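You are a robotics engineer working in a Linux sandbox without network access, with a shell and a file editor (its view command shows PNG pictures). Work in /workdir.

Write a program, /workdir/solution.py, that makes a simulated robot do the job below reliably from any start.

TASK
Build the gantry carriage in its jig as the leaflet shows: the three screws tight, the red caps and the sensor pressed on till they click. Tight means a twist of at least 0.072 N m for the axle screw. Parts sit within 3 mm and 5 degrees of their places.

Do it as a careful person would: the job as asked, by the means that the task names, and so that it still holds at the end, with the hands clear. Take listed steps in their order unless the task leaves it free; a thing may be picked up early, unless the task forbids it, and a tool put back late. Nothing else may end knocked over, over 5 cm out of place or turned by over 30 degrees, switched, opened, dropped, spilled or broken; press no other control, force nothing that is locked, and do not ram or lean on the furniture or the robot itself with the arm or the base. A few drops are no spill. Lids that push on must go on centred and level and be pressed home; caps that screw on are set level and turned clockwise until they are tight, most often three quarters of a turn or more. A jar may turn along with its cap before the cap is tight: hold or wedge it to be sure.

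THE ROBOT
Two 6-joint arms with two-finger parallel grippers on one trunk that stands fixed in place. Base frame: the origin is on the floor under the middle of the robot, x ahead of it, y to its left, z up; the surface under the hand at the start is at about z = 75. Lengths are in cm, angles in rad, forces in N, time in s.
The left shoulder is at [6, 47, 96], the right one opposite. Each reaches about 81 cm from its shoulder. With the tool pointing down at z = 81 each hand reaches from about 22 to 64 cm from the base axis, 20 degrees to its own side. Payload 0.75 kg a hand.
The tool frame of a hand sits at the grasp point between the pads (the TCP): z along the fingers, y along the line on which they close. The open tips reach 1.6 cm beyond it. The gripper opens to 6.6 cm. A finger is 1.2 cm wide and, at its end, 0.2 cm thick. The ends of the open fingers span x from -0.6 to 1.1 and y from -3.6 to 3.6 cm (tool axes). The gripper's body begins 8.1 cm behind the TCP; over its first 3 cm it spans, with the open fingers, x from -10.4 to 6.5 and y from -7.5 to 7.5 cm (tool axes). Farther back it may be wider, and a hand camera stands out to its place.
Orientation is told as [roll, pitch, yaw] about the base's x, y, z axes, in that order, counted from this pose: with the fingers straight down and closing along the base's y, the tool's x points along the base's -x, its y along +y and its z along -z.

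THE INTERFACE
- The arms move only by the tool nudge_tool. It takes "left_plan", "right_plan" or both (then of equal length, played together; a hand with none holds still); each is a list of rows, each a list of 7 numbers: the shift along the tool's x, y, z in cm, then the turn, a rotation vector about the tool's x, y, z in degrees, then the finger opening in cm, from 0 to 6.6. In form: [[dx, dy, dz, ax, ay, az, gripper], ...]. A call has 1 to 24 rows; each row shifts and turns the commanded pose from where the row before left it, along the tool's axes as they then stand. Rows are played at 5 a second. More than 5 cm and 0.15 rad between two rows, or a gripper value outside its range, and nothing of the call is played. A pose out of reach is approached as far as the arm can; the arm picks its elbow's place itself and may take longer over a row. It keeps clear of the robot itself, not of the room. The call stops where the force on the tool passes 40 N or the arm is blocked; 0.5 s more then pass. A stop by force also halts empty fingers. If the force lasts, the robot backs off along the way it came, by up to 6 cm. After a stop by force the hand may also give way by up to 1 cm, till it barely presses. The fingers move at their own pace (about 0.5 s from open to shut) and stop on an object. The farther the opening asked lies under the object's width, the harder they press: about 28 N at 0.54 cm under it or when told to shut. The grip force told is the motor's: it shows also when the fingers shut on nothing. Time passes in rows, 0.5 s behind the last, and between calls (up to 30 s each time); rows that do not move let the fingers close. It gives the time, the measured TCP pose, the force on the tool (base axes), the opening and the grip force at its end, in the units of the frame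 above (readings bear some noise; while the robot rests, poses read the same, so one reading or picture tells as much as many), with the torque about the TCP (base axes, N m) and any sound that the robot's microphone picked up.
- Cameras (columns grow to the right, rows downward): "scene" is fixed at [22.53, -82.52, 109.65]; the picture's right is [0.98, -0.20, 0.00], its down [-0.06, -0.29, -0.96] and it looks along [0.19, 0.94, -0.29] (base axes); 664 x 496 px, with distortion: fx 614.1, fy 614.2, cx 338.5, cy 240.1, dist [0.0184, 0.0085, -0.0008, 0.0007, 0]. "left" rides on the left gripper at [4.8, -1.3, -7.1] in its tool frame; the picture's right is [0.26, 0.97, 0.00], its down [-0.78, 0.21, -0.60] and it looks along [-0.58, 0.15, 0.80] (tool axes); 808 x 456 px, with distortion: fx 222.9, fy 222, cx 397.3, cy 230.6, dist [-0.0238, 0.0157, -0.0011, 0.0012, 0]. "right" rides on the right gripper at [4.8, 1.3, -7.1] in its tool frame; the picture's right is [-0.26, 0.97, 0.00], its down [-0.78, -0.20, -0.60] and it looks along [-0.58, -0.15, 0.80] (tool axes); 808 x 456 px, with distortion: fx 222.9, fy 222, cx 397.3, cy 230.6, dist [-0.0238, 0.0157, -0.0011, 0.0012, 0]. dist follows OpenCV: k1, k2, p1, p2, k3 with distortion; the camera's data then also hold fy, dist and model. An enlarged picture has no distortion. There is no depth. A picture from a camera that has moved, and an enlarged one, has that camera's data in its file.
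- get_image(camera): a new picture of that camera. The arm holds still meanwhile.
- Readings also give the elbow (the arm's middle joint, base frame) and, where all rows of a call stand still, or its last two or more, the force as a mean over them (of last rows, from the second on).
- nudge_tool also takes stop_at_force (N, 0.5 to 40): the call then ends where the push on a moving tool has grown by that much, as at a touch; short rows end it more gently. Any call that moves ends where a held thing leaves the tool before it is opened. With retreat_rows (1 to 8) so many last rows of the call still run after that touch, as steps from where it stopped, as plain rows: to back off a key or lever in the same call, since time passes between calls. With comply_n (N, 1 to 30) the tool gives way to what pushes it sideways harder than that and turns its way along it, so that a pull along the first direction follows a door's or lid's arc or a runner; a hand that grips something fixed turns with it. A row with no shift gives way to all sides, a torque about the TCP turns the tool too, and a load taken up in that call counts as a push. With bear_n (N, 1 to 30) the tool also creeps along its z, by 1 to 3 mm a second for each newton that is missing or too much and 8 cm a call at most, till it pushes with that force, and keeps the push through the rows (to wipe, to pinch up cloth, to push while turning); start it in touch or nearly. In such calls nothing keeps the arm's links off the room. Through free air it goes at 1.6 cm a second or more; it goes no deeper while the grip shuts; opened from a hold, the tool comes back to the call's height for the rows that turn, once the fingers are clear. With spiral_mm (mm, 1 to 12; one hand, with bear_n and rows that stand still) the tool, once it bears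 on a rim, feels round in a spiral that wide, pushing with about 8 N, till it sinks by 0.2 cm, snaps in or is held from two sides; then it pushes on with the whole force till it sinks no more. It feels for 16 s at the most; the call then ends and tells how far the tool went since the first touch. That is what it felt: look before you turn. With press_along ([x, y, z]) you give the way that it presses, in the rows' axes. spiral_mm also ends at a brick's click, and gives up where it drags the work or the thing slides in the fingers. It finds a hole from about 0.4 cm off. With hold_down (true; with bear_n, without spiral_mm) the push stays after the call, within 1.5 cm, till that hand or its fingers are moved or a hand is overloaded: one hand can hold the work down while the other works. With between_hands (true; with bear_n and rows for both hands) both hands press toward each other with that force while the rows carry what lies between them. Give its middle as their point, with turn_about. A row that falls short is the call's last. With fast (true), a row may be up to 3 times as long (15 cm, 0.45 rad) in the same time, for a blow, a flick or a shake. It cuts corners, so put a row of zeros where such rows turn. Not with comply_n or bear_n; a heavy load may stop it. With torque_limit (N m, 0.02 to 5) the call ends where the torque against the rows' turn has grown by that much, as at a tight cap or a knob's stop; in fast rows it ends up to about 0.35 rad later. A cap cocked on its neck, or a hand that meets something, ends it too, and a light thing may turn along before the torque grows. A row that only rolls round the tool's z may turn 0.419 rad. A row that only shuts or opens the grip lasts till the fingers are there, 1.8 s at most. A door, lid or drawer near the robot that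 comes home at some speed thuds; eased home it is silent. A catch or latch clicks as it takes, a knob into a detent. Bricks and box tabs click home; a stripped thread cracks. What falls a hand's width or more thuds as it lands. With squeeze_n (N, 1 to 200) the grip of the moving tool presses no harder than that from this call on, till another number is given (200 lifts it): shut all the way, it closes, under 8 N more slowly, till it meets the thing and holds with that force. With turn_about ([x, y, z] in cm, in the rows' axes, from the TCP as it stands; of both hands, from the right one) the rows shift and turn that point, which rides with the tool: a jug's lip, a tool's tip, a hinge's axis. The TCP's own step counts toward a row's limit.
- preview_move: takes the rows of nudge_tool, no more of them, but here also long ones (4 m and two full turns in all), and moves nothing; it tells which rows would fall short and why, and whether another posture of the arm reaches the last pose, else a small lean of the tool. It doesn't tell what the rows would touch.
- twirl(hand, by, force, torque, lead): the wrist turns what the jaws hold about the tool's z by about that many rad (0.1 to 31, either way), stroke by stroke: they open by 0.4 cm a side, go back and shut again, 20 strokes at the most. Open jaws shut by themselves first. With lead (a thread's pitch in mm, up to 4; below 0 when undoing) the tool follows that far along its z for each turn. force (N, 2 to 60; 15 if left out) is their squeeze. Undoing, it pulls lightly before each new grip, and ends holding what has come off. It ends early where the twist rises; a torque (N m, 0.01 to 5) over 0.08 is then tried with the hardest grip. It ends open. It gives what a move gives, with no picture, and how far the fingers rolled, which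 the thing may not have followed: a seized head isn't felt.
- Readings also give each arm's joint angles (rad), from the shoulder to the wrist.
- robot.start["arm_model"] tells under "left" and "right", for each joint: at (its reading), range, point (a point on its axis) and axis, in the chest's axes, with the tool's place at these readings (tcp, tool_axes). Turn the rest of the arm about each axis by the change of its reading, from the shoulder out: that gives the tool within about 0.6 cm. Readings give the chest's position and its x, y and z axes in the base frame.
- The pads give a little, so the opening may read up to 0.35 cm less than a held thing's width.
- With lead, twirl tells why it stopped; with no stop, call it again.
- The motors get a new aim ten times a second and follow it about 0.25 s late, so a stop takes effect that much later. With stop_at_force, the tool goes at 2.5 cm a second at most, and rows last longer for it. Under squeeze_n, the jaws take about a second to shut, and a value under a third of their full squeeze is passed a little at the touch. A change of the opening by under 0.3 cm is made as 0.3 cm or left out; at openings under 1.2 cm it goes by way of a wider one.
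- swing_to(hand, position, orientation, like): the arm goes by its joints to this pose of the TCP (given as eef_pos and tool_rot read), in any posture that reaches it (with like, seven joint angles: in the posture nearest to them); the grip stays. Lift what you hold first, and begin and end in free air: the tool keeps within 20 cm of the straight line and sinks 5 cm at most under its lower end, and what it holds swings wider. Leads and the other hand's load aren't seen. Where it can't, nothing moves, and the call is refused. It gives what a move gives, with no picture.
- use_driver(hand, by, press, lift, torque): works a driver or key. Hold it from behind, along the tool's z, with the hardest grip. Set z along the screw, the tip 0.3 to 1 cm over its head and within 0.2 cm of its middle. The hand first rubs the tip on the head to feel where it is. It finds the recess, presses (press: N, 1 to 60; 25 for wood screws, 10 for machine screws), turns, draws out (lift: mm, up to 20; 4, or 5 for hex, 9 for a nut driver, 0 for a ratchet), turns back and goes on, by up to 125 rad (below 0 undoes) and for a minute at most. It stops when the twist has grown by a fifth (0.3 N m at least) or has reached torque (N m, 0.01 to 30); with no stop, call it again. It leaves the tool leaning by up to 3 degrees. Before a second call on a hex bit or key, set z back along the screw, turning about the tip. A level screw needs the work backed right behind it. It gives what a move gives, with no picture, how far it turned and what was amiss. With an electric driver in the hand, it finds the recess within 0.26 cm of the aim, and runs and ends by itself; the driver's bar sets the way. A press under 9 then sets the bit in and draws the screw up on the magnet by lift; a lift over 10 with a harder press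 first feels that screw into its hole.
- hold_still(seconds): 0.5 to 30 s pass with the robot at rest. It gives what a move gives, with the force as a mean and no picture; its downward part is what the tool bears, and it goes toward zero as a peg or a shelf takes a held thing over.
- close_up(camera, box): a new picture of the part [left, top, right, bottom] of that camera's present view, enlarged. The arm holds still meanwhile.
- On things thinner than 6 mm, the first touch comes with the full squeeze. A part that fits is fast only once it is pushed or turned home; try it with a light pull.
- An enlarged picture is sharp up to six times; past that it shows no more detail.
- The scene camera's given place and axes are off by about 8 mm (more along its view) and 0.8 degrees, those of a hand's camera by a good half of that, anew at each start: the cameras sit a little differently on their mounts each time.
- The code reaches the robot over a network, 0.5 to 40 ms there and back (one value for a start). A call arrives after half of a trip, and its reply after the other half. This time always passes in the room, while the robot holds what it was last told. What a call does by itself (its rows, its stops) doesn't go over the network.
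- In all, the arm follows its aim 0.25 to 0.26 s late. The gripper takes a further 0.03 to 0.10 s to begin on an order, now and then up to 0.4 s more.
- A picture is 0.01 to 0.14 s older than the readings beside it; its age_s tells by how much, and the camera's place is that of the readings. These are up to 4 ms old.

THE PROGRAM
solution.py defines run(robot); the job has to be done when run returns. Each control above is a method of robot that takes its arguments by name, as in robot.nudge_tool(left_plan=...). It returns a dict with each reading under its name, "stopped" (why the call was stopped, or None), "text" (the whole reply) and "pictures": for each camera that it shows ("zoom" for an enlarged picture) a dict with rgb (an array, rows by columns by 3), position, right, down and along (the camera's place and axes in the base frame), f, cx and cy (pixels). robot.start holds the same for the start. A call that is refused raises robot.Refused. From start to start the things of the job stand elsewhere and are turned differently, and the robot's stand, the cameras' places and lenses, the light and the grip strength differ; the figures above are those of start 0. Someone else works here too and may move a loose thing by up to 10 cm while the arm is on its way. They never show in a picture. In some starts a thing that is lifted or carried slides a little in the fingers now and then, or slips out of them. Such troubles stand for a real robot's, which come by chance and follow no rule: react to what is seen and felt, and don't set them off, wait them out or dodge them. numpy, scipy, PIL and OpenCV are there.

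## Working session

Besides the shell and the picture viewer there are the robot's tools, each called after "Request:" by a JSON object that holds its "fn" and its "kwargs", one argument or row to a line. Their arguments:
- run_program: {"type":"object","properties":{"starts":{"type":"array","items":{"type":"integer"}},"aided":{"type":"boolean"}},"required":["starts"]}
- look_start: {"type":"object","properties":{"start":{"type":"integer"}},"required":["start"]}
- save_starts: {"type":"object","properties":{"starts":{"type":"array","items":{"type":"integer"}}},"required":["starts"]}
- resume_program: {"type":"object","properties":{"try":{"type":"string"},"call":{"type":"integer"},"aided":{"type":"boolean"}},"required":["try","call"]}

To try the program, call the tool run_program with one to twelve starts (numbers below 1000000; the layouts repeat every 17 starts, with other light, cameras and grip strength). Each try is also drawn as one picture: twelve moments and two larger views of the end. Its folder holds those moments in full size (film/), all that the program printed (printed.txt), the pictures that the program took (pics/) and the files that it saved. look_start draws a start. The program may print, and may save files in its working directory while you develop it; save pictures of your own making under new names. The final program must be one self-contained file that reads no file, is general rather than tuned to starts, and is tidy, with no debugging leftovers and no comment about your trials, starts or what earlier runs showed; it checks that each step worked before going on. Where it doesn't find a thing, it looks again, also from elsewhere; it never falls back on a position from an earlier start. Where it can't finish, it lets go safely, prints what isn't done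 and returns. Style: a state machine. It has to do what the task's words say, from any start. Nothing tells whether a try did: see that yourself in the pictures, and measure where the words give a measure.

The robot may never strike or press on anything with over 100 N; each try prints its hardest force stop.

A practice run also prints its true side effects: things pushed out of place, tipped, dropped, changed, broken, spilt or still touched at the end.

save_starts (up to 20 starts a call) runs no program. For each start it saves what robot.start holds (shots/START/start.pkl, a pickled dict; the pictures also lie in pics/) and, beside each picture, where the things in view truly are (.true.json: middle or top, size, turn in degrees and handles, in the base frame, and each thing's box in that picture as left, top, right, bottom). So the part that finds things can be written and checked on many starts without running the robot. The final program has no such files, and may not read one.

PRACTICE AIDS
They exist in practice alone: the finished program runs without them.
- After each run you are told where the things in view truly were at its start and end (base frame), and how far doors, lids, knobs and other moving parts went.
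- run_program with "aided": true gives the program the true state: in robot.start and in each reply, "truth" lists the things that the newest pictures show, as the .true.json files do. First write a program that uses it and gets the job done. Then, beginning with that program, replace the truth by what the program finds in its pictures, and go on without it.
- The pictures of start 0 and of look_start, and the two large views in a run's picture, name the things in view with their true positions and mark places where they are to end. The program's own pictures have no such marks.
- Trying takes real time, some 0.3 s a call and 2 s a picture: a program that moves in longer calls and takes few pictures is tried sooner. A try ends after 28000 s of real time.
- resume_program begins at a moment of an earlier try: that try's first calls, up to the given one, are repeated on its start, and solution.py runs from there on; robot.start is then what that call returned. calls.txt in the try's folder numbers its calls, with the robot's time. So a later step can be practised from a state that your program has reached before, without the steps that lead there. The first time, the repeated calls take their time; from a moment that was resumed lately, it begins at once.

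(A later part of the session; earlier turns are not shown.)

```bash
cd /workdir; cat dev/src/90_assembly.py
```

```text
# ---------------------------------------------------------------------------------- state machine

class State(Enum):
    PREPARE = auto()
    NEXT_STEP = auto()
    SEARCH = auto()
    CLEAR = auto()
    PLAN = auto()
    SIGHT_POSTS = auto()
    APPROACH = auto()
    DRAG = auto()
    PICK = auto()
    SET_DOWN = auto()
    FIT = auto()
    PRESS = auto()
    INSPECT = auto()
    LAY_PLATE = auto()
    INSPECT_PLATE = auto()
    SHIFT_PLATE = auto()
    TAKE_STANCE = auto()
    RUN_DOWN = auto()
    TIGHTEN = auto()
    STEP_DONE = auto()
    RECOVER = auto()
    FINISH = auto()
    DONE = auto()


class Assembly:
    """Each state has a method of its name, which does its work, checks it and returns the next state."""
    # How often a state may be entered for one step of the leaflet before the job is given up.
    PATIENCE = {State.PREPARE: 3, State.SEARCH: 4, State.PLAN: 40, State.PRESS: 4, State.SHIFT_PLATE: 6,
                State.RUN_DOWN: 12, State.RECOVER: 20}

    def __init__(self, robot):
        self.robot = robot
        self.hands = [Hand(robot, 'left'), Hand(robot, 'right')]
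        self.steps = list(leaflet())
        self.state, self.visits = State.PREPARE, Counter()
        self.step, self.hand = self.steps[0], self.hands[0]
        self.bench = self.move = self.part = self.wrench = None
        self.posts = self.plate = None  # the poses of the jig and the plate as the working hand last saw them
        self.in_hand = None  # the held part's pose in the tool frame
        self.gap = None  # how far the present screw is from its seat
        self.searches = 0

    def advance(self):
        self.visits[self.state] += 1
        if self.visits[self.state] > self.PATIENCE.get(self.state, np.inf):
            self.state = State.FINISH
        try:
            self.state = getattr(self, self.state.name.lower())()
        except (Trouble, self.robot.Refused, ValueError, cv2.error) as trouble:
            isinstance(trouble, (ValueError, cv2.error)) and print(__import__('traceback').format_exc()[-700:])  # DEV
            print(f'{self.step.name}: {trouble}')
            self.state = State.DONE if self.state is State.FINISH else State.RECOVER

    # .................................................................................... moving

    @property
    def support(self):
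        """The shape and pose of what the present step's part goes onto."""
        if self.step.on_plate:
            return PLATE_SHAPE, next(part.pose for part in self.bench.parts if part.kind is PLATE and part.fitted)
        return JIG, self.bench.jig

    def travel(self, hand, posture):
        """Takes a hand to a posture, with the other one out of its way."""
        for other in self.hands:
            if other is not hand and abs(other.posture - parked(other)).max() > 0.1:
                self.go(other, parked(other))
        self.go(hand, posture)

    def go(self, hand, posture):
        held = self.part if self.in_hand is not None and hand is self.hand else None
        surface = gripper_cloud(hand, max(hand.grip, hand.opening))
        if held:
            points = held.kind.shape.points
            surface = np.vstack([surface, cloud(apply(self.in_hand, points[::1 + len(points) // 60]), 0.3, 0.3)])
        relief = Relief(self.bench, held)
        if not np.isfinite(posture).all() or relief.room(hand, posture[None], surface) < -1.0:
            raise Trouble(f'the {hand.name} hand cannot get there')
        way, stride = relief.route(hand, posture, surface)
        print('      way', origin(hand.arm.pose(way)).round().tolist(), stride)  # DEV
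        hand.follow(way, stride=stride)
        hand.rest()

    def holds_part(self):
        return self.in_hand is not None and self.move.grasp.holds(self.hand.opening)

    def grip_part(self, pose):
        """Shuts the fingers on the part, which lies at this pose."""
        hand, grasp = self.hand, self.move.grasp
        hand.set_fingers(0.0)
        print('    gripped', hand.opening, 10 * hand.miss(pose @ grasp.pose, TIP)[3:])  # DEV
        if not grasp.holds(hand.opening):
            raise Trouble(f'the {self.part.kind.name} was not gripped')
        in_hand = invert(hand.pose) @ pose
        self.in_hand = shift([0, -apply(in_hand, apply(grasp.pose, TIP))[1], 0]) @ in_hand

    def let_go(self):
        self.part.pose = self.hand.pose @ self.in_hand
        self.hand.set_fingers(self.move.grasp.width + GAP)
        self.in_hand = None

    def graze(self):
        """Lowers the fingertips onto the mat beside a low part. Where they touch tells how far off the part is."""
        hand, move = self.hand, self.move
        sight = self.part.middle - origin(hand.pose @ hand.mount())
        tool = move.source @ move.grasp.pose
        tool = lifted(tool, apply(move.source, self.part.kind.shape.points)[:, 2].min()
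                      - apply(tool, fingers(hand.grip, 0.3).points)[:, 2].min())
        hand.settle(lifted(tool, 0.5), across=0.12, height=0.2, tries=3)
        felt = hand.sink(tool, TIP, 0.6)
        print('    felt %.2f' % felt, 10 * hand.miss(tool, TIP)[3:])  # DEV
        slide = shift(sight * np.clip(felt, -0.6, 0.4) / sight[2])
        move.source, tool = slide @ move.source, slide @ tool
        hand.settle(lifted(tool, 0.2), across=0.1, height=0.15, tries=4, push=0)
        hand.step_towards(lifted(tool, -0.05), push=1)

    # ................................................................................... looking

    def sight(self, picture, shape, pose):
        """Where the jig or the plate, which is thought to be at this pose, shows in a picture."""
        if self.in_hand is not None:
            self.part.pose = self.hand.pose @ self.in_hand
        options = dict(sigma=spread(0.5, 0.6), screens=self.bench.screens(picture, shape), reach=6)
        match = picture.match(shape, pose, slide=12, **options)
        if match.score < 0.8:
            guesses = [match.pose, *shift(np.vstack([circle(0.35, 0, corners=6), circle(0.7, 0, corners=8)])) @ pose]
            match = picture.best_match(shape, guesses, **options)
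        print('    support %.2f' % match.score, 10 * origin(invert(pose) @ match.pose), np.degrees(to_twist(invert(pose) @ match.pose)[:3]))  # DEV
        if match.score < 0.6:
            raise Trouble('the carriage cannot be made out')
        return match.pose

    def sight_support(self):
        return self.sight(self.hand.look(), *self.support)

    def look_over_posts(self):
        """A picture from just above where the plate is laid."""
        self.travel(self.hand, self.hand.arm.solve(lifted(self.move.target @ self.move.grasp.pose, HOVER)))
        return self.hand.look()

    def sight_part(self):
        """Looks closely at the part to be moved; tells whether it lies as the move assumes."""
        bench, move, part, kind = self.bench, self.move, self.part, self.part.kind
        picture = self.hand.zoom(part.middle + lathe([(kind.radius + 0.8, z) for z in (-0.8, 0.8)]))
        match = bench.locate(picture, kind, [move.source], 1.0, part)
        print('    located %.2f' % match.score, 10 * (origin(match.pose) - origin(move.source)))  # DEV
        if len(kind.tips) > 1 and match.score < 0.9:
            place = np.r_[apply(match.pose, kind.middle)[:2], bench.level]
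            other = bench.locate(picture, kind, kind.guesses(place, 0), 0.5, part)
            if (other.score > max(match.score + 0.04, kind.least_score)
                    and angle_between(other.pose[:3, 2], match.pose[:3, 2]) > deg(20)):
                print('    lies otherwise %.2f %.2f' % (other.score, match.score))  # DEV
                part.pose = kind.settled(other.pose, bench.level)
                return False
        if match.score < kind.least_score - 0.07:
            bench.parts.remove(part)
            bench.scan(self.hand)
            return False
        turned = norm(to_twist(match.pose @ invert(move.source))[:3])
        move.source, part.pose = match.pose, kind.settled(match.pose, bench.level)
        return turned < deg(12)

    def sight_held(self, fresh=False):
        """Measures how the part sits between the fingers. An earlier measure stands unless the part has slid."""
        hand, kind = self.hand, self.part.kind
        if not self.holds_part():
            raise Trouble(f'the {kind.name} has slipped out of the fingers')
        picture = hand.zoom(apply(hand.pose @ self.in_hand, kind.middle + 1.6 * (kind.shape.points - kind.middle)))
        pivot, scale = picture.tool @ shift(apply(self.in_hand @ self.move.grasp.pose, TIP)), picture.focal[0] / 10
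        options = dict(screens=picture.screens(0.08), pivot=pivot, reach=int(0.07 * scale) + 3)
        crosswise = np.cross(self.in_hand[:3, 2], [0, 1, 0])
        sways, slips, sigma = (0,), np.zeros((1, 3)), spread((1, 6, 1), (0.2, 0.04, 0.08))
        if kind is SCREW:
            sways, slips, sigma = (0, -10, 10), np.outer((0, -0.1, 0.1), (1, 0, 0)), spread(6, (0.2, 0.04, 0.08))
        elif kind is PLATE:
            slips, sigma = np.outer((0, -0.5, 0.5, 1.0), UP), spread((1, 6, 1), (0.4, 0.04, 0.4))
        guesses = [pivot @ from_twist(np.r_[deg(sway * crosswise + [0, pitch, 0]), slip]) @ invert(pivot)
                   @ picture.tool @ self.in_hand for pitch in (0, -10, 10) for sway in sways for slip in slips]
        match = max(picture.best_match(kind.close_shape, guesses, sigma, **options),
                    picture.best_match(kind.close_shape, guesses[::len(sways)], sigma, slide=int(0.35 * scale), **options),
                    key=lambda match: match.score)
        print('    held %.2f' % match.score, 10 * (origin(invert(picture.tool) @ match.pose) - origin(self.in_hand)), np.degrees(to_twist(invert(picture.tool) @ match.pose @ invert(self.in_hand))[:3]))  # DEV
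        if not fresh and kind is not PLATE:
            unmoved = picture.match(kind.close_shape, guesses[0], spread(0.1, 0.005), **options)
            print('    unmoved %.2f' % unmoved.score)  # DEV
            if unmoved.score > max(match.score - 0.12, 0.45):
                return
        if match.score < (0.7 if kind is PLATE else 0.5):
            raise Trouble(f'the {kind.name} does not sit between the fingers')
        self.in_hand = invert(picture.tool) @ match.pose

    def sight_head(self):
        """How far the screw has still to go down, or None if it does not show."""
        start = self.plate @ self.step.place
        picture = self.hand.zoom(apply(start, lathe([(1.0, 0.3), (1.0, 1.8)])))
        match = picture.best_match(SCREW_SHAPE, lifted(start, -np.linspace(0, SCREW_TRAVEL, 4)), spread(1, (0.08, 0.08, 0.2)),
                                   screens=picture.screens() + [(PLATE_SHAPE, self.plate, 0)], reach=8, slide=10)
        print('    head %.2f' % match.score, origin(invert(start) @ match.pose))  # DEV
        return SCREW_TRAVEL + origin(invert(start) @ match.pose)[2] if match.score > 0.6 else None

    # .................................................................................... states

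    def prepare(self):
        self.bench = None
        bench = Bench(calibrate(self.hands).jig)
        survey(self.hands, bench)
        self.bench = bench
        print('parts', [len(self.bench.loose(kind)) for kind in KINDS])  # DEV
        return State.NEXT_STEP

    def next_step(self):
        if not self.steps:
            return State.FINISH
        self.step, self.move = self.steps[0], None
        return State.CLEAR if self.step.kind is None else State.PLAN if self.step.gap is None else State.TAKE_STANCE

    def search(self):
        """Surveys the bench again, each time from other places."""
        for hand in self.hands:
            self.go(hand, parked(hand))
        self.searches += 1
        if self.visits[State.SEARCH] == 3:
            self.bench.parts = [part for part in self.bench.parts if part.fitted]
        survey(self.hands, self.bench, 4 * np.array([np.cos(2.4 * self.searches), np.sin(2.4 * self.searches)]))
        print('parts', [len(self.bench.loose(kind)) for kind in KINDS])  # DEV
        return State.NEXT_STEP

    def begin(self, move):
        self.move, self.hand, self.part = move, move.hand, move.part
        self.hand.grip = move.grasp.width + GAP
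        print('    move', self.hand.name, move.part.kind.name, move.purpose.name, 'rough' * move.grasp.rough, '%.1f' % move.cost, origin(move.source), origin(move.target), 'tilts', [round(np.degrees(angle_between((p @ move.grasp.pose)[:3, 2], -UP))) for p in (move.source, move.target)])  # DEV
        return State.SIGHT_POSTS if move.purpose is Purpose.FIT and move.part.kind is PLATE else State.APPROACH

    def clear(self):
        """Sees that all parts are there, and takes those from their places that would be hard to pick in their turn."""
        placings = [step for step in self.steps if step.kind and step.gap is None]
        wanted = Counter(step.kind for step in placings)
        if self.visits[State.SEARCH] < 2 and any(len(self.bench.loose(kind)) < wanted[kind] for kind in KINDS):
            return State.SEARCH
        built = [(step.kind.shape, lifted(self.bench.jig, POST_TOP * step.on_plate) @ step.place) for step in placings]
        for kind in KINDS if self.visits[State.CLEAR] < 16 else ():
            last = max(k for k, step in enumerate(placings) if step.kind is kind)
            for part in self.bench.loose(kind)[:wanted[kind]]:
                if picking_costs(self.hands, Relief(self.bench, part, built[:last]), part, kind).min() > AWKWARD:
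                    move = plan_freeing(self.hands, Relief(self.bench, part), part)
                    if np.isfinite(move.cost):
                        return self.begin(move)
        return State.STEP_DONE

    def plan(self):
        """Chooses among the surest parts: one that can be fitted at once, else by way of other places."""
        seat = self.support[1] @ self.step.place
        wanted = sum(step.kind is self.step.kind and step.gap is None for step in self.steps)
        choices = [(self.hands, Relief(self.bench, part), part) for part in self.bench.loose(self.step.kind)[:wanted]]
        for planner, limit in ((partial(plan_move, seat=seat, lead_in=self.step.lead_in, relays=False), RELAY_COST + 2),
                               (partial(plan_move, seat=seat, lead_in=self.step.lead_in, relays=True), np.inf),
                               (plan_freeing, np.inf)):
            moves = [move for choice in choices if (move := planner(*choice)).cost < limit]
            if moves:
                return self.begin(min(moves, key=lambda move: move.cost))
        print('    no move for', [part.middle for part in self.bench.loose(self.step.kind)])  # DEV
        return State.SEARCH

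    def sight_posts(self):
        """Sees where the jig is from the posture in which the plate will be laid, for the plate will hide it."""
        self.posts = self.sight(self.look_over_posts(), JIG, self.bench.jig)
        return State.APPROACH

    def approach(self):
        hand, move = self.hand, self.move
        self.travel(hand, hand.arm.solve(lifted(move.source @ move.grasp.pose, HOVER)))
        planned = self.part.middle
        self.bench.scan(hand)
        move.source = shift(self.part.middle - planned) @ move.source
        if self.part not in self.bench.parts or not self.sight_part():
            return State.NEXT_STEP
        hand.settle(lifted(move.source @ move.grasp.pose, 1.3), across=0.2, height=0.3)
        if self.part.kind is SCREW:
            hand.rest()
            if not self.sight_part():
                return State.NEXT_STEP
        return State.DRAG if move.purpose is Purpose.DRAG else State.PICK

    def drag(self):
        """Drags the part over the mat with the shut fingertips, and looks where it has got to."""
        hand, move = self.hand, self.move
        tool, way = move.source @ move.grasp.pose, origin(move.target - move.source) * (1, 1, 0)
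        hand.settle(lifted(tool, 0.4), across=0.12, height=0.2, tries=3)
        felt = hand.sink(tool, TIP, 0.8)
        print('    felt %.2f' % felt, 10 * hand.miss(tool, TIP)[3:])  # DEV
        hand.follow(hand.arm.solve(shift(np.linspace(way / 20, way, 20)) @ lifted(tool, felt)), push=3 if self.part.kind is WHEEL else 1)
        print('    dragged', 10 * hand.miss(shift(way) @ tool, TIP)[3:], hand.force)  # DEV
        hand.rise(HOVER)
        self.part.pose = move.target
        self.go(hand, parked(hand))
        self.bench.parts.remove(self.part)
        survey([hand], self.bench, near=self.part.middle)
        return State.NEXT_STEP

    def pick(self):
        hand, move = self.hand, self.move
        if self.part.kind is SCREW or move.grasp.rough:
            self.graze()
        else:
            hand.step_towards(lifted(move.source @ move.grasp.pose, 0.5))
            hand.settle(move.source @ move.grasp.pose, across=0.1, height=0.1, tries=4, push=0)
        self.grip_part(move.source)
        hand.rise(HOVER)
        hand.rest()
        if not move.grasp.rough:
            self.sight_held(fresh=True)
        elif not self.holds_part():
            raise Trouble(f'the {self.part.kind.name} has slipped out of the fingers')
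        return State.SET_DOWN if move.purpose is Purpose.RELAY else State.LAY_PLATE if self.part.kind is PLATE else State.FIT

    def put_down(self, tool):
        """Lowers the held part onto the bench, where the tool has about this pose, and lets go."""
        self.hand.sink(tool, TIP, 0.8)
        self.hand.rest()
        self.let_go()
        self.part.pose = self.part.kind.settled(self.part.pose, self.bench.level)
        self.hand.rise(HOVER)

    def set_down(self):
        hand, tool = self.hand, self.move.target @ self.move.grasp.pose
        self.travel(hand, hand.arm.solve(lifted(tool, HOVER)))
        hand.step_towards(lifted(tool, 1.5 if self.part.kind is PLATE else 0.9), push=0)
        self.put_down(tool)
        return State.NEXT_STEP

    def feel_in(self, tool):
        """Lowers the held part onto its post or into its hole until the tool is at this pose; tells whether it went."""
        hand, point, lead_in = self.hand, origin(self.in_hand), self.step.lead_in
        hand.settle(lifted(tool, lead_in + 0.25), point, across=0.12, height=0.12, tries=3)
        for depth in (0.45, 1.0):
            if depth < lead_in and hand.wobble_towards(lifted(tool, lead_in - depth), point, 0.1) > depth / 2:
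                return False
        if self.part.kind.clicks:
            hand.wobble_towards(tool, point, 0.05)
            return True
        return any(hand.wobble_towards(lifted(tool, -0.2), point, radius) < 0.45 for radius in (0.05, 0.12, 0.2))

    def fit(self):
        hand, kind, lead_in = self.hand, self.part.kind, self.step.lead_in
        place = invert(self.support[1]) @ self.move.target
        self.travel(hand, hand.arm.solve(lifted(self.move.target @ invert(self.in_hand), lead_in + 1.5)))
        hand.heard_click = False
        for attempt in range(12):
            self.sight_held()
            aside = 0.05 * np.sqrt(max(attempt - 2, 0)) * np.array([np.cos(2.4 * attempt), np.sin(2.4 * attempt), 0])
            tool = shift(aside) @ self.sight_support() @ place @ invert(self.in_hand)
            if self.feel_in(tool):
                print('    attempts', attempt + 1, 'stays above', -10 * hand.miss(tool, origin(self.in_hand))[5])  # DEV
                if kind.clicks:
                    hand.push_home((7, 11, 15))
                self.let_go()
                self.part.pose, self.part.fitted = self.move.target, True
                hand.rise(lead_in + 1.5)
                return State.PRESS if kind.clicks and not hand.heard_click else State.INSPECT
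            hand.rise(hand.miss(tool, origin(self.in_hand))[5] + lead_in + 0.8)
            hand.rest()
        raise Trouble(f'the {kind.name} does not go on')

    def press(self):
        """Presses the part home from above, harder and harder until it clicks."""
        kind = self.part.kind
        hand, opening, grasp = pressing_grasp(self.hands, Relief(self.bench, self.part), kind, self.part.pose)
        self.hand, hand.grip, hand.heard_click = hand, opening, False
        place = invert(self.support[1]) @ self.part.pose @ grasp
        self.travel(hand, hand.arm.solve(lifted(self.part.pose @ grasp, self.step.lead_in + 1.5)))
        tool = self.sight_support() @ place
        hand.settle(lifted(tool, self.step.lead_in + 0.2), across=0.08, height=0.15)
        hand.step_towards(lifted(tool, self.step.lead_in / 2), push=0)
        hand.step_towards(tool, push=2)
        hand.push_home((10, 15, 20, 24, 28) if kind.clicks else (4, 8))
        hand.rise(self.step.lead_in + 1.5)
        hand.grip = 3.5
        return State.INSPECT

    def inspect(self):
        """Sees that the part sits in its place."""
        hand, kind = self.hand, self.part.kind
        hand.rest()
        if kind is SCREW:
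            return State.STEP_DONE
        seat = self.sight_support() @ self.step.place
        picture = hand.zoom(apply(seat, kind.middle + 1.5 * (kind.shape.points - kind.middle)))
        match = picture.best_match(kind.shape, lifted(seat, np.array([0, 0.5])), spread((1, 1, 5), (0.1, 0.1, 0.5)),
                                   screens=picture.screens(), reach=14)
        print('    inspected %.2f' % match.score, 10 * origin(invert(seat) @ match.pose), np.degrees(to_twist(invert(seat) @ match.pose)[:3]), hand.heard_click)  # DEV
        if kind.clicks and hand.heard_click:
            return State.STEP_DONE
        if match.score < 0.4:
            self.bench.parts.remove(self.part)
            raise Trouble(f'the {kind.name} is not in its place')
        flush = origin(invert(seat) @ match.pose)[2] < (0.2 if kind.clicks else 0.4)
        return State.STEP_DONE if flush and self.visits[State.PRESS] >= 2 * kind.clicks else State.PRESS

    def lay_plate(self):
        hand, seat = self.hand, self.posts @ self.step.place
        self.travel(hand, hand.arm.solve(lifted(seat @ invert(self.in_hand), 1.5)))
        self.sight_held()
        tool, point = seat @ invert(self.in_hand), origin(self.in_hand)
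        hand.settle(lifted(tool, 0.3), point, across=0.05, height=0.15, tries=6)
        hand.step_towards(lifted(tool, -0.05), point, push=1)
        hand.settle(tool, point, across=0.04, height=0.2, tries=4, push=1)
        print('    laid', 10 * hand.miss(tool, point)[3:], np.degrees(hand.miss(tool, point)[:3]))  # DEV
        if abs(hand.miss(tool, point)[5]) > 0.4:
            raise Trouble('the plate does not come to lie on the posts')
        self.let_go()
        self.part.pose, self.part.fitted = self.move.target, True
        hand.rise(HOVER)
        return State.INSPECT_PLATE

    def inspect_plate(self):
        """Sees that the holes of the plate lie over the posts."""
        seat, holes = self.posts @ self.step.place, np.c_[POSTS, np.zeros(3)]
        self.plate = self.sight(self.look_over_posts(), PLATE_SHAPE, seat)
        offset = from_twist(to_twist(invert(seat) @ self.plate) * [0, 0, 1, 1, 1, 0])
        self.part.pose = self.bench.jig @ self.step.place @ offset
        worst = norm(apply(offset, holes) - holes, axis=1).max()
        print('    worst hole %.2f' % worst)  # DEV
        return State.SHIFT_PLATE if worst > 0.09 + 0.025 * self.visits[State.SHIFT_PLATE] else State.STEP_DONE

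    def shift_plate(self):
        """Takes the plate up once more, to lay it better."""
        hand, tool = self.hand, self.plate @ self.move.grasp.pose
        hand.settle(lifted(tool, 1.3), across=0.15, height=0.3, tries=3)
        hand.settle(tool, across=0.08, height=0.15, push=0)
        self.grip_part(self.plate)
        self.part.fitted = False
        hand.rise(1.0)
        return State.LAY_PLATE

    def take_stance(self):
        hole = origin(self.step.place) + PLATE_TOP * UP
        self.part = min((part for part in self.bench.parts if part.fitted and part.kind is SCREW),
                        key=lambda part: norm(part.middle - apply(self.support[1], hole)))
        self.wrench = Wrench(self.hands, Relief(self.bench, self.part), apply(self.support[1], hole))
        hand = self.hand = self.wrench.hand
        print('    stance', hand.name, len(self.wrench.attitudes), np.degrees(angle_between(self.wrench.attitudes[0, :3, 2], -UP)))  # DEV
        hand.grip = 2.6
        for share in (0.5, 0.25, 0.75):
            self.travel(hand, hand.arm.solve(self.wrench.overlook(3.0, share)))
            self.plate = self.sight_support()
            self.gap = self.sight_head()
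            if self.gap is not None:
                self.wrench.hole = apply(self.plate, hole)
                hand.grip = Wrench.OPENING
                hand.settle(self.wrench.overlook(1.3, share), Wrench.AXIS, across=0.15, height=0.2, tries=3)
                return State.RUN_DOWN
        self.bench.parts.remove(self.part)
        self.steps.insert(0, replace(self.step, name=f'{self.step.name}, which is to be put in again', gap=None))
        raise Trouble('the screw is not in its hole')

    def run_down(self):
        """Turns the screw in as far as the step asks, and sees that it sinks."""
        idle, lowest = 0.0, self.gap
        while idle < 4:
            angle, seated = self.wrench.pinch_stroke(max(self.gap, 0))
            self.gap -= THREAD_PITCH * angle / 2 / np.pi
            seen = self.sight_head()
            self.gap = self.gap if seen is None else (self.gap + seen) / 2
            if self.step.gap > 0 and self.gap < self.step.gap + 0.03:
                return State.STEP_DONE
            if seated or (self.gap < 0.08 and idle > 1):
                return State.TIGHTEN
            idle += max(angle / 2 / np.pi, 0.4)
            if self.gap < lowest - THREAD_PITCH / 2:
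                idle, lowest = 0.0, self.gap
        raise Trouble('the screw does not go in')

    def tighten(self):
        """Gives the screw its last twist, until two strokes have found it tight."""
        tight = 0
        for _ in range(6):
            twist = self.wrench.bearing_stroke()
            if twist is None:
                continue
            if twist < TIGHT / 2 and not tight:
                return State.RUN_DOWN
            tight += twist > 1.15 * TIGHT
            if tight == 2:
                return State.STEP_DONE
        raise Trouble('the screw does not get tight')

    def step_done(self):
        if self.step.gap is not None:
            self.hand.rise(2.0)
        self.steps.pop(0)
        self.visits.clear()
        return State.NEXT_STEP

    def recover(self):
        """Frees the hand after trouble, so that the step can be taken up again."""
        hand, move, bench = self.hand, self.move, self.bench
        if bench is None:
            return State.PREPARE
        if move:
            move.part.failed_grasps.append(move.source @ move.grasp.pose)
            move.part.credit *= 0.8
        if self.holds_part():
            hand.rise(1.0)
            move.target = move.source
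            return State.SET_DOWN
        if move and move.part in bench.loose() and (self.in_hand is not None or len(move.part.failed_grasps) > 4):
            bench.parts.remove(move.part)
        self.in_hand = None
        hand.set_fingers(min(max(hand.grip, hand.opening + GAP), Hand.OPEN))
        hand.anchor()
        hand.rise(HOVER)
        hand.rest()
        bench.scan(hand)
        if move and move.part.fitted and move.part in bench.parts:
            return State.INSPECT_PLATE if move.part.kind is PLATE else State.INSPECT
        return State.NEXT_STEP

    def finish(self):
        """Sets down what is still held and takes the hands away."""
        hand = self.hand
        if self.in_hand is not None:
            tool = self.move.source @ self.move.grasp.pose
            with suppress(Trouble):
                self.travel(hand, hand.arm.solve(lifted(tool, 1.5)))
            self.put_down(lifted(hand.pose, hand.miss(tool, TIP)[5]))
        if hand.opening < 1.2:
            hand.set_fingers(1.6)
        for hand in self.hands if self.bench else ():
            with suppress(Trouble):
                hand.rise(HOVER)
                self.go(hand, parked(hand))
        return State.DONE


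def run(robot):
    assembly = Assembly(robot)
    while assembly.state is not State.DONE:
        assembly.advance()
    print('Not done: ' + '; '.join(step.name for step in assembly.steps) if assembly.steps else 'The carriage is built.')
```

```bash
cd /workdir; cat dev/src/75_wrench.py dev/src/40_hand.py dev/src/85_steps.py
```

```text
# --------------------------------------------------------------------------------- turning screws

TIGHT = 0.072  # N m
THREAD_PITCH, SCREW_TRAVEL, HEAD_HEIGHT = 0.08, 0.5, 0.48


class Wrench:
    """A hand that stands over a screw and turns it by rolling its wrist. Heights count from the top of the plate."""
    OPENING, ROLL_STEP = 1.6, 0.1
    AXIS = np.array([0.15, 0.0, TIP[2]])  # where the screw's axis passes between the fingertips

    def __init__(self, hands, relief, hole):
        """Takes the most upright stance over the hole that leaves room for long strokes."""
        stances = []
        for hand, lean in itertools.product(hands, deg(np.arange(0, 25, 1.5))):
            tool = moved_to(pointing(heading(hole - hand.arm.shoulder), lean), hole + 0.15 * UP) @ shift(-TIP[2] * UP)
            postures = np.tile(hand.arm.solve(tool), (55, 1))
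            postures[:, 5] = hand.arm.sign * self.ROLL_STEP * np.arange(-27, 28)
            strain = hand.arm.strain(postures[27])
            if np.isfinite(strain + hand.arm.strain(hand.arm.solve(lifted(tool, 3.0)))):
                runs, count = ndimage.label(relief.room(hand, postures, gripper_cloud(hand, self.OPENING), -0.1) > -0.3)
                stances += [(strain + 25 * lean + 60 / run.sum(), hand, postures[run])
                            for run in (runs == k for k in range(1, count + 1)) if run.sum() > 9]
        if not stances:
            raise Trouble('no hand has room to turn the screw')
        _, self.hand, postures = min(stances, key=lambda stance: stance[0])
        self.attitudes = moved_to(self.hand.arm.pose(postures), np.zeros(3))
        self.hole, self.drags = hole, []

    def tool(self, attitude, height, point=AXIS):
        return moved_to(attitude, self.hole + height * UP) @ shift(-point)

    def overlook(self, height, share):
        """A pose so high over the screw, at this share of a stroke."""
        return self.tool(self.attitudes[int(share * len(self.attitudes))], height)

    def wind_back(self, tool):
        """Rolls the free hand to where a stroke begins, and notes what its wrist's own friction takes."""
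        hand = self.hand
        angle = hand.arm.sign * (hand.arm.solve(tool)[5] - hand.posture[5])
        if hand.spin(angle):
            hand.anchor(0.5)
        elif abs(angle) > 0.2:
            self.drags.append(np.sign(angle) * hand.twist)

    def pinch_stroke(self, gap):
        """Turns the head, which is still so far from its seat, between the fingertips.

        Returns the angle, and whether the screw was felt to reach its seat.
        """
        hand, span = self.hand, self.ROLL_STEP * (len(self.attitudes) - 1)
        lowest = apply(self.attitudes, fingers(0.8, 0.02).points - self.AXIS)[..., 2].min()
        tool = self.tool(self.attitudes[0], max(gap - 0.15, 0) + 0.03 - lowest)
        hand.grip = self.OPENING
        self.wind_back(tool)
        hand.settle(lifted(tool, max(-hand.miss(tool, self.AXIS)[5] - 0.5, 0)), self.AXIS, 0.25, 1.0, tries=2, push=0)
        hand.settle(tool, self.AXIS, across=0.15, height=0.08, push=0)
        hand.set_fingers(0.0)
        print('    pinch gap %.2f' % gap, 10 * hand.miss(tool, self.AXIS)[3:], hand.opening, '%.1f' % span)  # DEV
        start, stopped = hand.joints[5], 'the head was missed'
        if 0.6 < hand.opening < 1.0:
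            hand.bear(-1.5 * UP)
            stopped = hand.spin(span, **(dict(torque_limit=TIGHT / 2) if gap < 0.15 else {}))
        angle = abs(hand.joints[5] - start)
        print('      twist %.2f angle %.1f' % (hand.twist, angle), hand.opening, 10 * (apply(hand.pose, self.AXIS) - apply(tool, self.AXIS)))  # DEV
        hand.grip = self.OPENING
        hand.rest()
        if stopped:
            hand.anchor(0.6)
        return angle, 'torque' in stopped

    def bearing_stroke(self):
        """Bears on the seated head with the ends of both fingers and turns them. Returns the twist that it took.

        The fingers stay a little apart, so that they rub on the rim of the head and keep out of its recess.
        """
        hand, point = self.hand, np.array([0.2, 0.0, TIP[2]])
        level = min(self.attitudes[3:-3], key=lambda attitude: abs(attitude[2, 1]))
        tool = self.tool(level @ turn(2, -0.25), HEAD_HEIGHT, point)
        hand.rise(max(hand.miss(tool, point)[5] + 0.8, 0.1))
        self.wind_back(tool)
        hand.grip = 0.55
        hand.follow([hand.arm.solve(lifted(tool, 0.8))], push=0)
        hand.settle(lifted(tool, 0.2), point, across=0.05, height=0.1, tries=8, push=0)
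        hand.step_towards(lifted(tool, -0.05), point, push=2)
        hand.bear(23 * tool[:3, 2])
        before = hand.miss(tool, point)[3:]
        stopped = hand.spin(0.5, step=0.04, torque_limit=1.25 * TIGHT)
        twist = 1.25 * TIGHT if 'torque' in stopped else hand.twist - np.mean(self.drags or 0.08)
        after = hand.miss(tool, point)[3:]
        print('    bearing twist %.3f drag %.3f' % (twist, np.mean(self.drags or 0.08)), 10 * before, 10 * after, hand.opening, hand.force)  # DEV
        hand.anchor()
        hand.anchor(0.9)
        on_head = max(abs(before[2]), abs(after[2])) < 0.25 and norm(after[:2]) < 0.35 and norm(after - before) < 0.2
        return twist if on_head else None


# ------------------------------------------------------------------------------------------ hands

class Friction:
    """Learns where each joint comes to rest beside its aim: a drift, a sag and a dead band that grows with load."""
    SCATTER = 1e-3 * np.array([2.5, 3, 4.5, 3, 4, 4])

    def __init__(self):
        self.state = 1e-3 * np.array([np.zeros(6), [0, 2.4, 2.5, 5, 6, 0], [4.5, 1, 3.5, 2, 3, 5],
                                      [0, 1.7, 1.7, 0, 0, 0]]).T
        self.variance = np.tile(1e-6 * np.diag([6, 0.4, 3, 0.15]), (6, 1, 1))

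    @staticmethod
    def causes(load, direction):
        return np.c_[np.ones(6), load, -direction, -direction * abs(load)]

    def offset(self, load, direction):
        return (self.state * self.causes(load, direction)).sum(1)

    def learn(self, load, direction, miss, travel):
        self.variance[:, 0, 0] += 2e-7 + 1e-5 * min(travel, 1)
        for j, causes in enumerate(self.causes(load, direction)):
            if direction[j]:
                gain = self.variance[j] @ causes / (causes @ self.variance[j] @ causes + self.SCATTER[j] ** 2)
                self.state[j] += gain * np.clip(miss[j], -0.008, 0.008)
                self.variance[j] -= np.outer(gain, causes @ self.variance[j])


class Hand:
    """One arm with its gripper and camera. Its poses are true ones: the readings, corrected by a calibration."""
    OPEN = 6.6
    COMPLIANCE = 1 / np.array([80, 205, 270, 60, 70, 30])  # rad per N m
    # Joint offsets, sag of the joints per N m of load, and the twist of the camera on its mount.
    CALIBRATION_SPREAD = np.r_[np.full(6, deg(2.0)), [1e-5, 2e-3, 2e-3, 4e-3, 4e-3, 1e-5], spread(0.5, 0.4)]

    def __init__(self, robot, name):
        self.robot, self.name = robot, name
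        self.side = 1 if name == 'left' else -1
        self.arm = Linkage(self.side)
        self.calibration = np.zeros(18)
        self.friction = Friction()
        self.lens = robot.start['pictures'][name]
        self.nominal_mount = from_twist(np.r_[Rotation.from_matrix(
            [[0.2557 * self.side, -0.7755, -0.5772], [0.9667, 0.2051 * self.side, 0.1527 * self.side],
             [0.0, -0.5971, 0.8022]]).as_rotvec(), 4.8, -1.28 * self.side, -7.15])
        self.grip, self.aim, self.heard_click = self.OPEN, None, False
        self.read(robot.start)

    def read(self, reply):
        pose = shift(reply[self.name + '_eef_pos'])
        pose[:3, :3] = Rotation.from_euler('xyz', reply[self.name + '_tool_rot']).as_matrix()
        self.joints = self.arm.solve(pose @ pointing(0))
        self.opening = reply[self.name + '_width']
        self.force = np.array(reply.get(self.name + '_mean force', reply[self.name + '_contact_force']))
        self.twist = -np.dot(reply[self.name + '_ft_torque'], (pose @ pointing(0))[:3, 2])
        self.heard_click |= any(sound in reply['text'] for sound in ('snap', 'click'))
        self.reply = reply

    def correction(self, joints, calibration=None):
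        calibration = self.calibration if calibration is None else calibration
        return calibration[:6] + calibration[6:12] * self.arm.load(joints)

    def true_pose(self, joints):
        return self.arm.pose(joints + self.correction(joints))

    def mount(self, calibration=None):
        return self.nominal_mount @ from_twist((self.calibration if calibration is None else calibration)[12:])

    @property
    def posture(self):
        return self.joints + self.correction(self.joints)

    @property
    def pose(self):
        return self.arm.pose(self.posture)

    def anchor(self, rise=0.0):
        """Gives the arm an absolute aim at its present place, so that later rows start from a known pose."""
        aim = self.arm.raised(self.resting_aim(), rise)
        pose = self.arm.pose(aim)
        angles = Rotation.from_matrix((pose @ pointing(0))[:3, :3]).as_euler('xyz')
        self.read(self.robot.swing_to(hand=self.name, position=origin(pose).tolist(), orientation=angles.tolist(),
                                      like=np.insert(aim, 2, 0).tolist()))
        self.aim = aim

    def play(self, aims, stride=4.0, **options):
        """Sends the arm through these joint aims."""
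        passed = [self.aim]
        for aim in aims:
            steps = self.arm.steps(np.linspace(passed[-1], aim, 21))
            count = 1 + int(20 * max(norm(steps[:, :3], axis=1).max() / 0.14, norm(steps[:, 3:], axis=1).max() / stride))
            passed += list(np.linspace(passed[-1], aim, count + 1)[1:])
        rows = [[*step[3:].tolist(), *np.degrees(step[:3]).tolist(), float(self.grip)]
                for step in self.arm.steps(np.array(passed))]
        for first in range(0, len(rows), 24):
            self.read(self.robot.nudge_tool(**{self.name + '_plan': rows[first:first + 24]}, **options))
            if self.reply['stopped'] or 'out of reach' in self.reply['text']:
                reason, self.aim = self.reply['stopped'] or 'it fell short', self.joints
                self.anchor(0.5)
                raise Trouble(f'the {self.name} arm was stopped: {reason}')
        self.aim = passed[-1]

    def follow(self, postures, push=None, stride=3.5):
        """Goes through true postures, leading each joint by its friction. In touch, give the downward push."""
        aims, first, last, direction = [], self.joints, self.joints, np.zeros(6)
        for posture in postures:
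            joints = posture - self.correction(posture - self.correction(posture))
            moves = abs(joints - last) > 2e-4
            direction = np.where(moves, np.sign(joints - last), direction)
            load = self.arm.load(joints)
            pushing = -(push or 0) * self.arm.jacobian(joints, origin(self.arm.pose(joints)))[5] / 100
            lead = self.COMPLIANCE * pushing - self.friction.offset(load, direction)
            if not aims and abs(joints - last).max() > 0.03:
                aims.append(last + lead)
            aims.append(joints + lead)
            last = np.where(moves, joints, last)
        self.play(aims, stride)
        if push is None:
            self.friction.learn(load, direction, self.joints - joints, norm(joints - first))

    def miss(self, goal, point):
        """The turn and the shift, in base axes, that take a point of the tool to where the goal pose has it."""
        pose = self.pose
        return np.r_[to_twist(goal @ invert(pose))[:3], apply(goal, point) - apply(pose, point)]

    def posture_near(self, goal, point):
        """A posture close to a nearby goal that leaves the sticky big joints alone where the wrist can do."""
        posture, tolerance = self.posture, spread(1.0, (0.04, 0.04, 0.1))
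        slopes = self.arm.jacobian(posture, apply(self.pose, point)) / tolerance[:, None]
        wanted = self.miss(goal, point) / tolerance
        options = []
        for big in itertools.product((False, True), repeat=3):
            used = np.array(big + (True,) * 3)
            change = np.zeros(6)
            change[used] = np.linalg.lstsq(slopes[:, used], wanted, rcond=None)[0]
            options.append((((slopes @ change - wanted) ** 2).sum() + np.dot(big, (0.3, 0.6, 0.4)), posture + change))
        return min(options, key=lambda option: option[0])[1]

    def step_towards(self, goal, point=TIP, push=None):
        self.follow([self.posture_near(goal, point)], push)
        print('      step', 10 * self.miss(goal, point)[3:], np.degrees(self.miss(goal, point)[:3]), push, self.force)  # DEV

    def wobble_towards(self, goal, point, radius, rows=12):
        """Goes to a nearby goal with the wrist circling, which lets a part find its way. Tells how far short it stays."""
        postures = np.linspace(self.posture, self.posture_near(goal, point), rows + 1)[1:]
        phases = np.arange(rows - 1) * 2 * np.pi / 5
        postures[:-1, 3:5] += np.c_[np.cos(phases) / np.sin(self.joints[4]), np.sin(phases)] * radius / self.arm.HAND
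        self.follow(postures, push=0)
        print('      wobble', 10 * self.miss(goal, point)[3:], np.degrees(self.miss(goal, point)[:3]), self.force)  # DEV
        return -self.miss(goal, point)[5]

    def settle(self, goal, point=TIP, across=0.04, height=0.1, tries=6, push=None):
        """Brings a point of the tool to where the goal pose has it, within these tolerances if it can."""
        for _ in range(tries):
            if (abs(self.miss(goal, point)) < spread(1.2, (across, across, height))).all():
                return
            self.step_towards(goal, point, push)

    def rise(self, height):
        self.follow([self.arm.raised(self.posture, part) for part in np.linspace(0, height, 5)[1:]], push=0)

    def sink(self, goal, point, beyond):
        """Lowers the tool gently towards a goal until it is held up or so far beyond. Tells how far short it stays."""
        height, last = -self.miss(goal, point)[5], np.inf
        while -beyond < height < last - 0.06:
            self.step_towards(lifted(goal, height - 0.1), point, push=5)
            height, last = -self.miss(goal, point)[5], height
        return height

    def resting_aim(self):
        """The middle of each joint's dead band, where it does not creep."""
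        return self.joints - self.friction.offset(self.arm.load(self.joints), np.zeros(6))

    def rest(self):
        self.play([self.resting_aim()])

    def bear(self, force, rows=1):
        """Pushes with the fingertips from where they are, building the force up over so many rows."""
        torque = force @ self.arm.jacobian(self.joints, apply(self.arm.pose(self.joints), TIP))[3:] / 100
        direction = np.where(abs(torque) > 0.013 * norm(force) + 0.08, np.sign(torque), 0)
        aim = self.joints + self.COMPLIANCE * torque - self.friction.offset(self.arm.load(self.joints), direction)
        self.play(np.linspace(self.aim, aim, rows + 1)[1:])

    def push_home(self, pushes):
        """Pushes down harder and harder until a click is heard."""
        with suppress(Trouble):
            for push in pushes:
                if not self.heard_click:
                    self.bear(-push * UP, rows=3)
                    print('    push', push, self.force, self.heard_click)  # DEV
        self.anchor()

    def spin(self, angle, step=0.41, **options):
        """Rolls the tool about its own axis. Returns what stopped it, if anything did."""
        count = 1 + int(abs(angle) / step)
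        rows = count * [[0, 0, 0, 0, 0, np.degrees(angle) / count, self.grip]]
        self.read(self.robot.nudge_tool(**{self.name + '_plan': rows}, **options))
        stopped = self.reply['stopped']
        self.aim = self.joints if stopped else self.aim + np.eye(6)[5] * self.arm.sign * angle
        return stopped or ''

    def set_fingers(self, opening, **options):
        self.grip = opening
        self.play([self.aim], **options)

    def look(self):
        return Picture(self, self.robot.get_image(camera=self.name)['pictures'][self.name])

    def zoom(self, points):
        """An enlarged picture that holds these points."""
        wide = Picture(self, self.lens)
        pixels = np.clip(wide.pixels(np.reshape(points, (-1, 3))), 0, wide.size)
        half = wide.size * np.clip((np.ptp(pixels, axis=0) / wide.size).max() / 2, 1 / 12, 1 / 2)
        middle = np.clip((pixels.min(0) + pixels.max(0)) / 2, half, wide.size - half)
        box = np.r_[middle - half, middle + half].round().astype(int).tolist()
        return Picture(self, self.robot.close_up(camera=self.name, box=box)['pictures']['zoom'])


# ---------------------------------------------------------------------------------------- leaflet

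@dataclass
class Step:
    """A part to be put on the jig or on the plate, or a screw that is to be turned in there; or neither."""
    name: str
    kind: Kind = None
    place: np.ndarray = None
    lead_in: float = 0.0  # how far above its place the part engages
    on_plate: bool = False
    gap: float = None  # how far from its seat a screw is to be left; 0 for tight


def leaflet():
    posts = list(zip(('rear left', 'rear right', 'front'), POSTS))
    pins = list(zip(('left', 'right'), PINS))
    spacers = (ROUND_SPACER, ROUND_SPACER, HEX_SPACER)
    yield Step('laying the parts ready')
    for layer, kinds, z in (('lower ', spacers, 1.4), ('', (WHEEL,) * 3, 2.4), ('upper ', spacers, 3.5)):
        for (name, post), kind in zip(posts, kinds):
            yield Step(f'{layer}{kind.name} on the {name} post', kind, shift([*post, z]) @ turn(2, deg(30)), POST_TOP - z)
    yield Step(PLATE.name, PLATE, shift(POST_TOP * UP))
    # The screws are only started at first, so that the plate can still settle on the next.
    for name, post in posts:
        yield Step(f'{SCREW.name} in the {name} post', SCREW, shift([*post, 0]), PLATE_TOP, True)
        yield Step(f'starting the {name} screw', SCREW, shift([*post, 0]), PLATE_TOP, True, gap=0.35)
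    for name, post in posts[::-1]:
        yield Step(f'tightening the {name} screw', SCREW, shift([*post, 0]), PLATE_TOP, True, gap=0.0)
    for name, pin in pins:
        yield Step(f'{IDLER.name} on the {name} pin', IDLER, shift([*pin, PIN_FOOT]), PIN_TOP - PIN_FOOT, True)
    yield Step(SENSOR.name, SENSOR, shift([*STUD, PLATE_TOP]), STUD_TOP - PLATE_TOP, True)
    for name, pin in pins:
        yield Step(f'{CAP.name} on the {name} pin', CAP, shift([*pin, 2.3]), PIN_TOP - 2.3, True)
```

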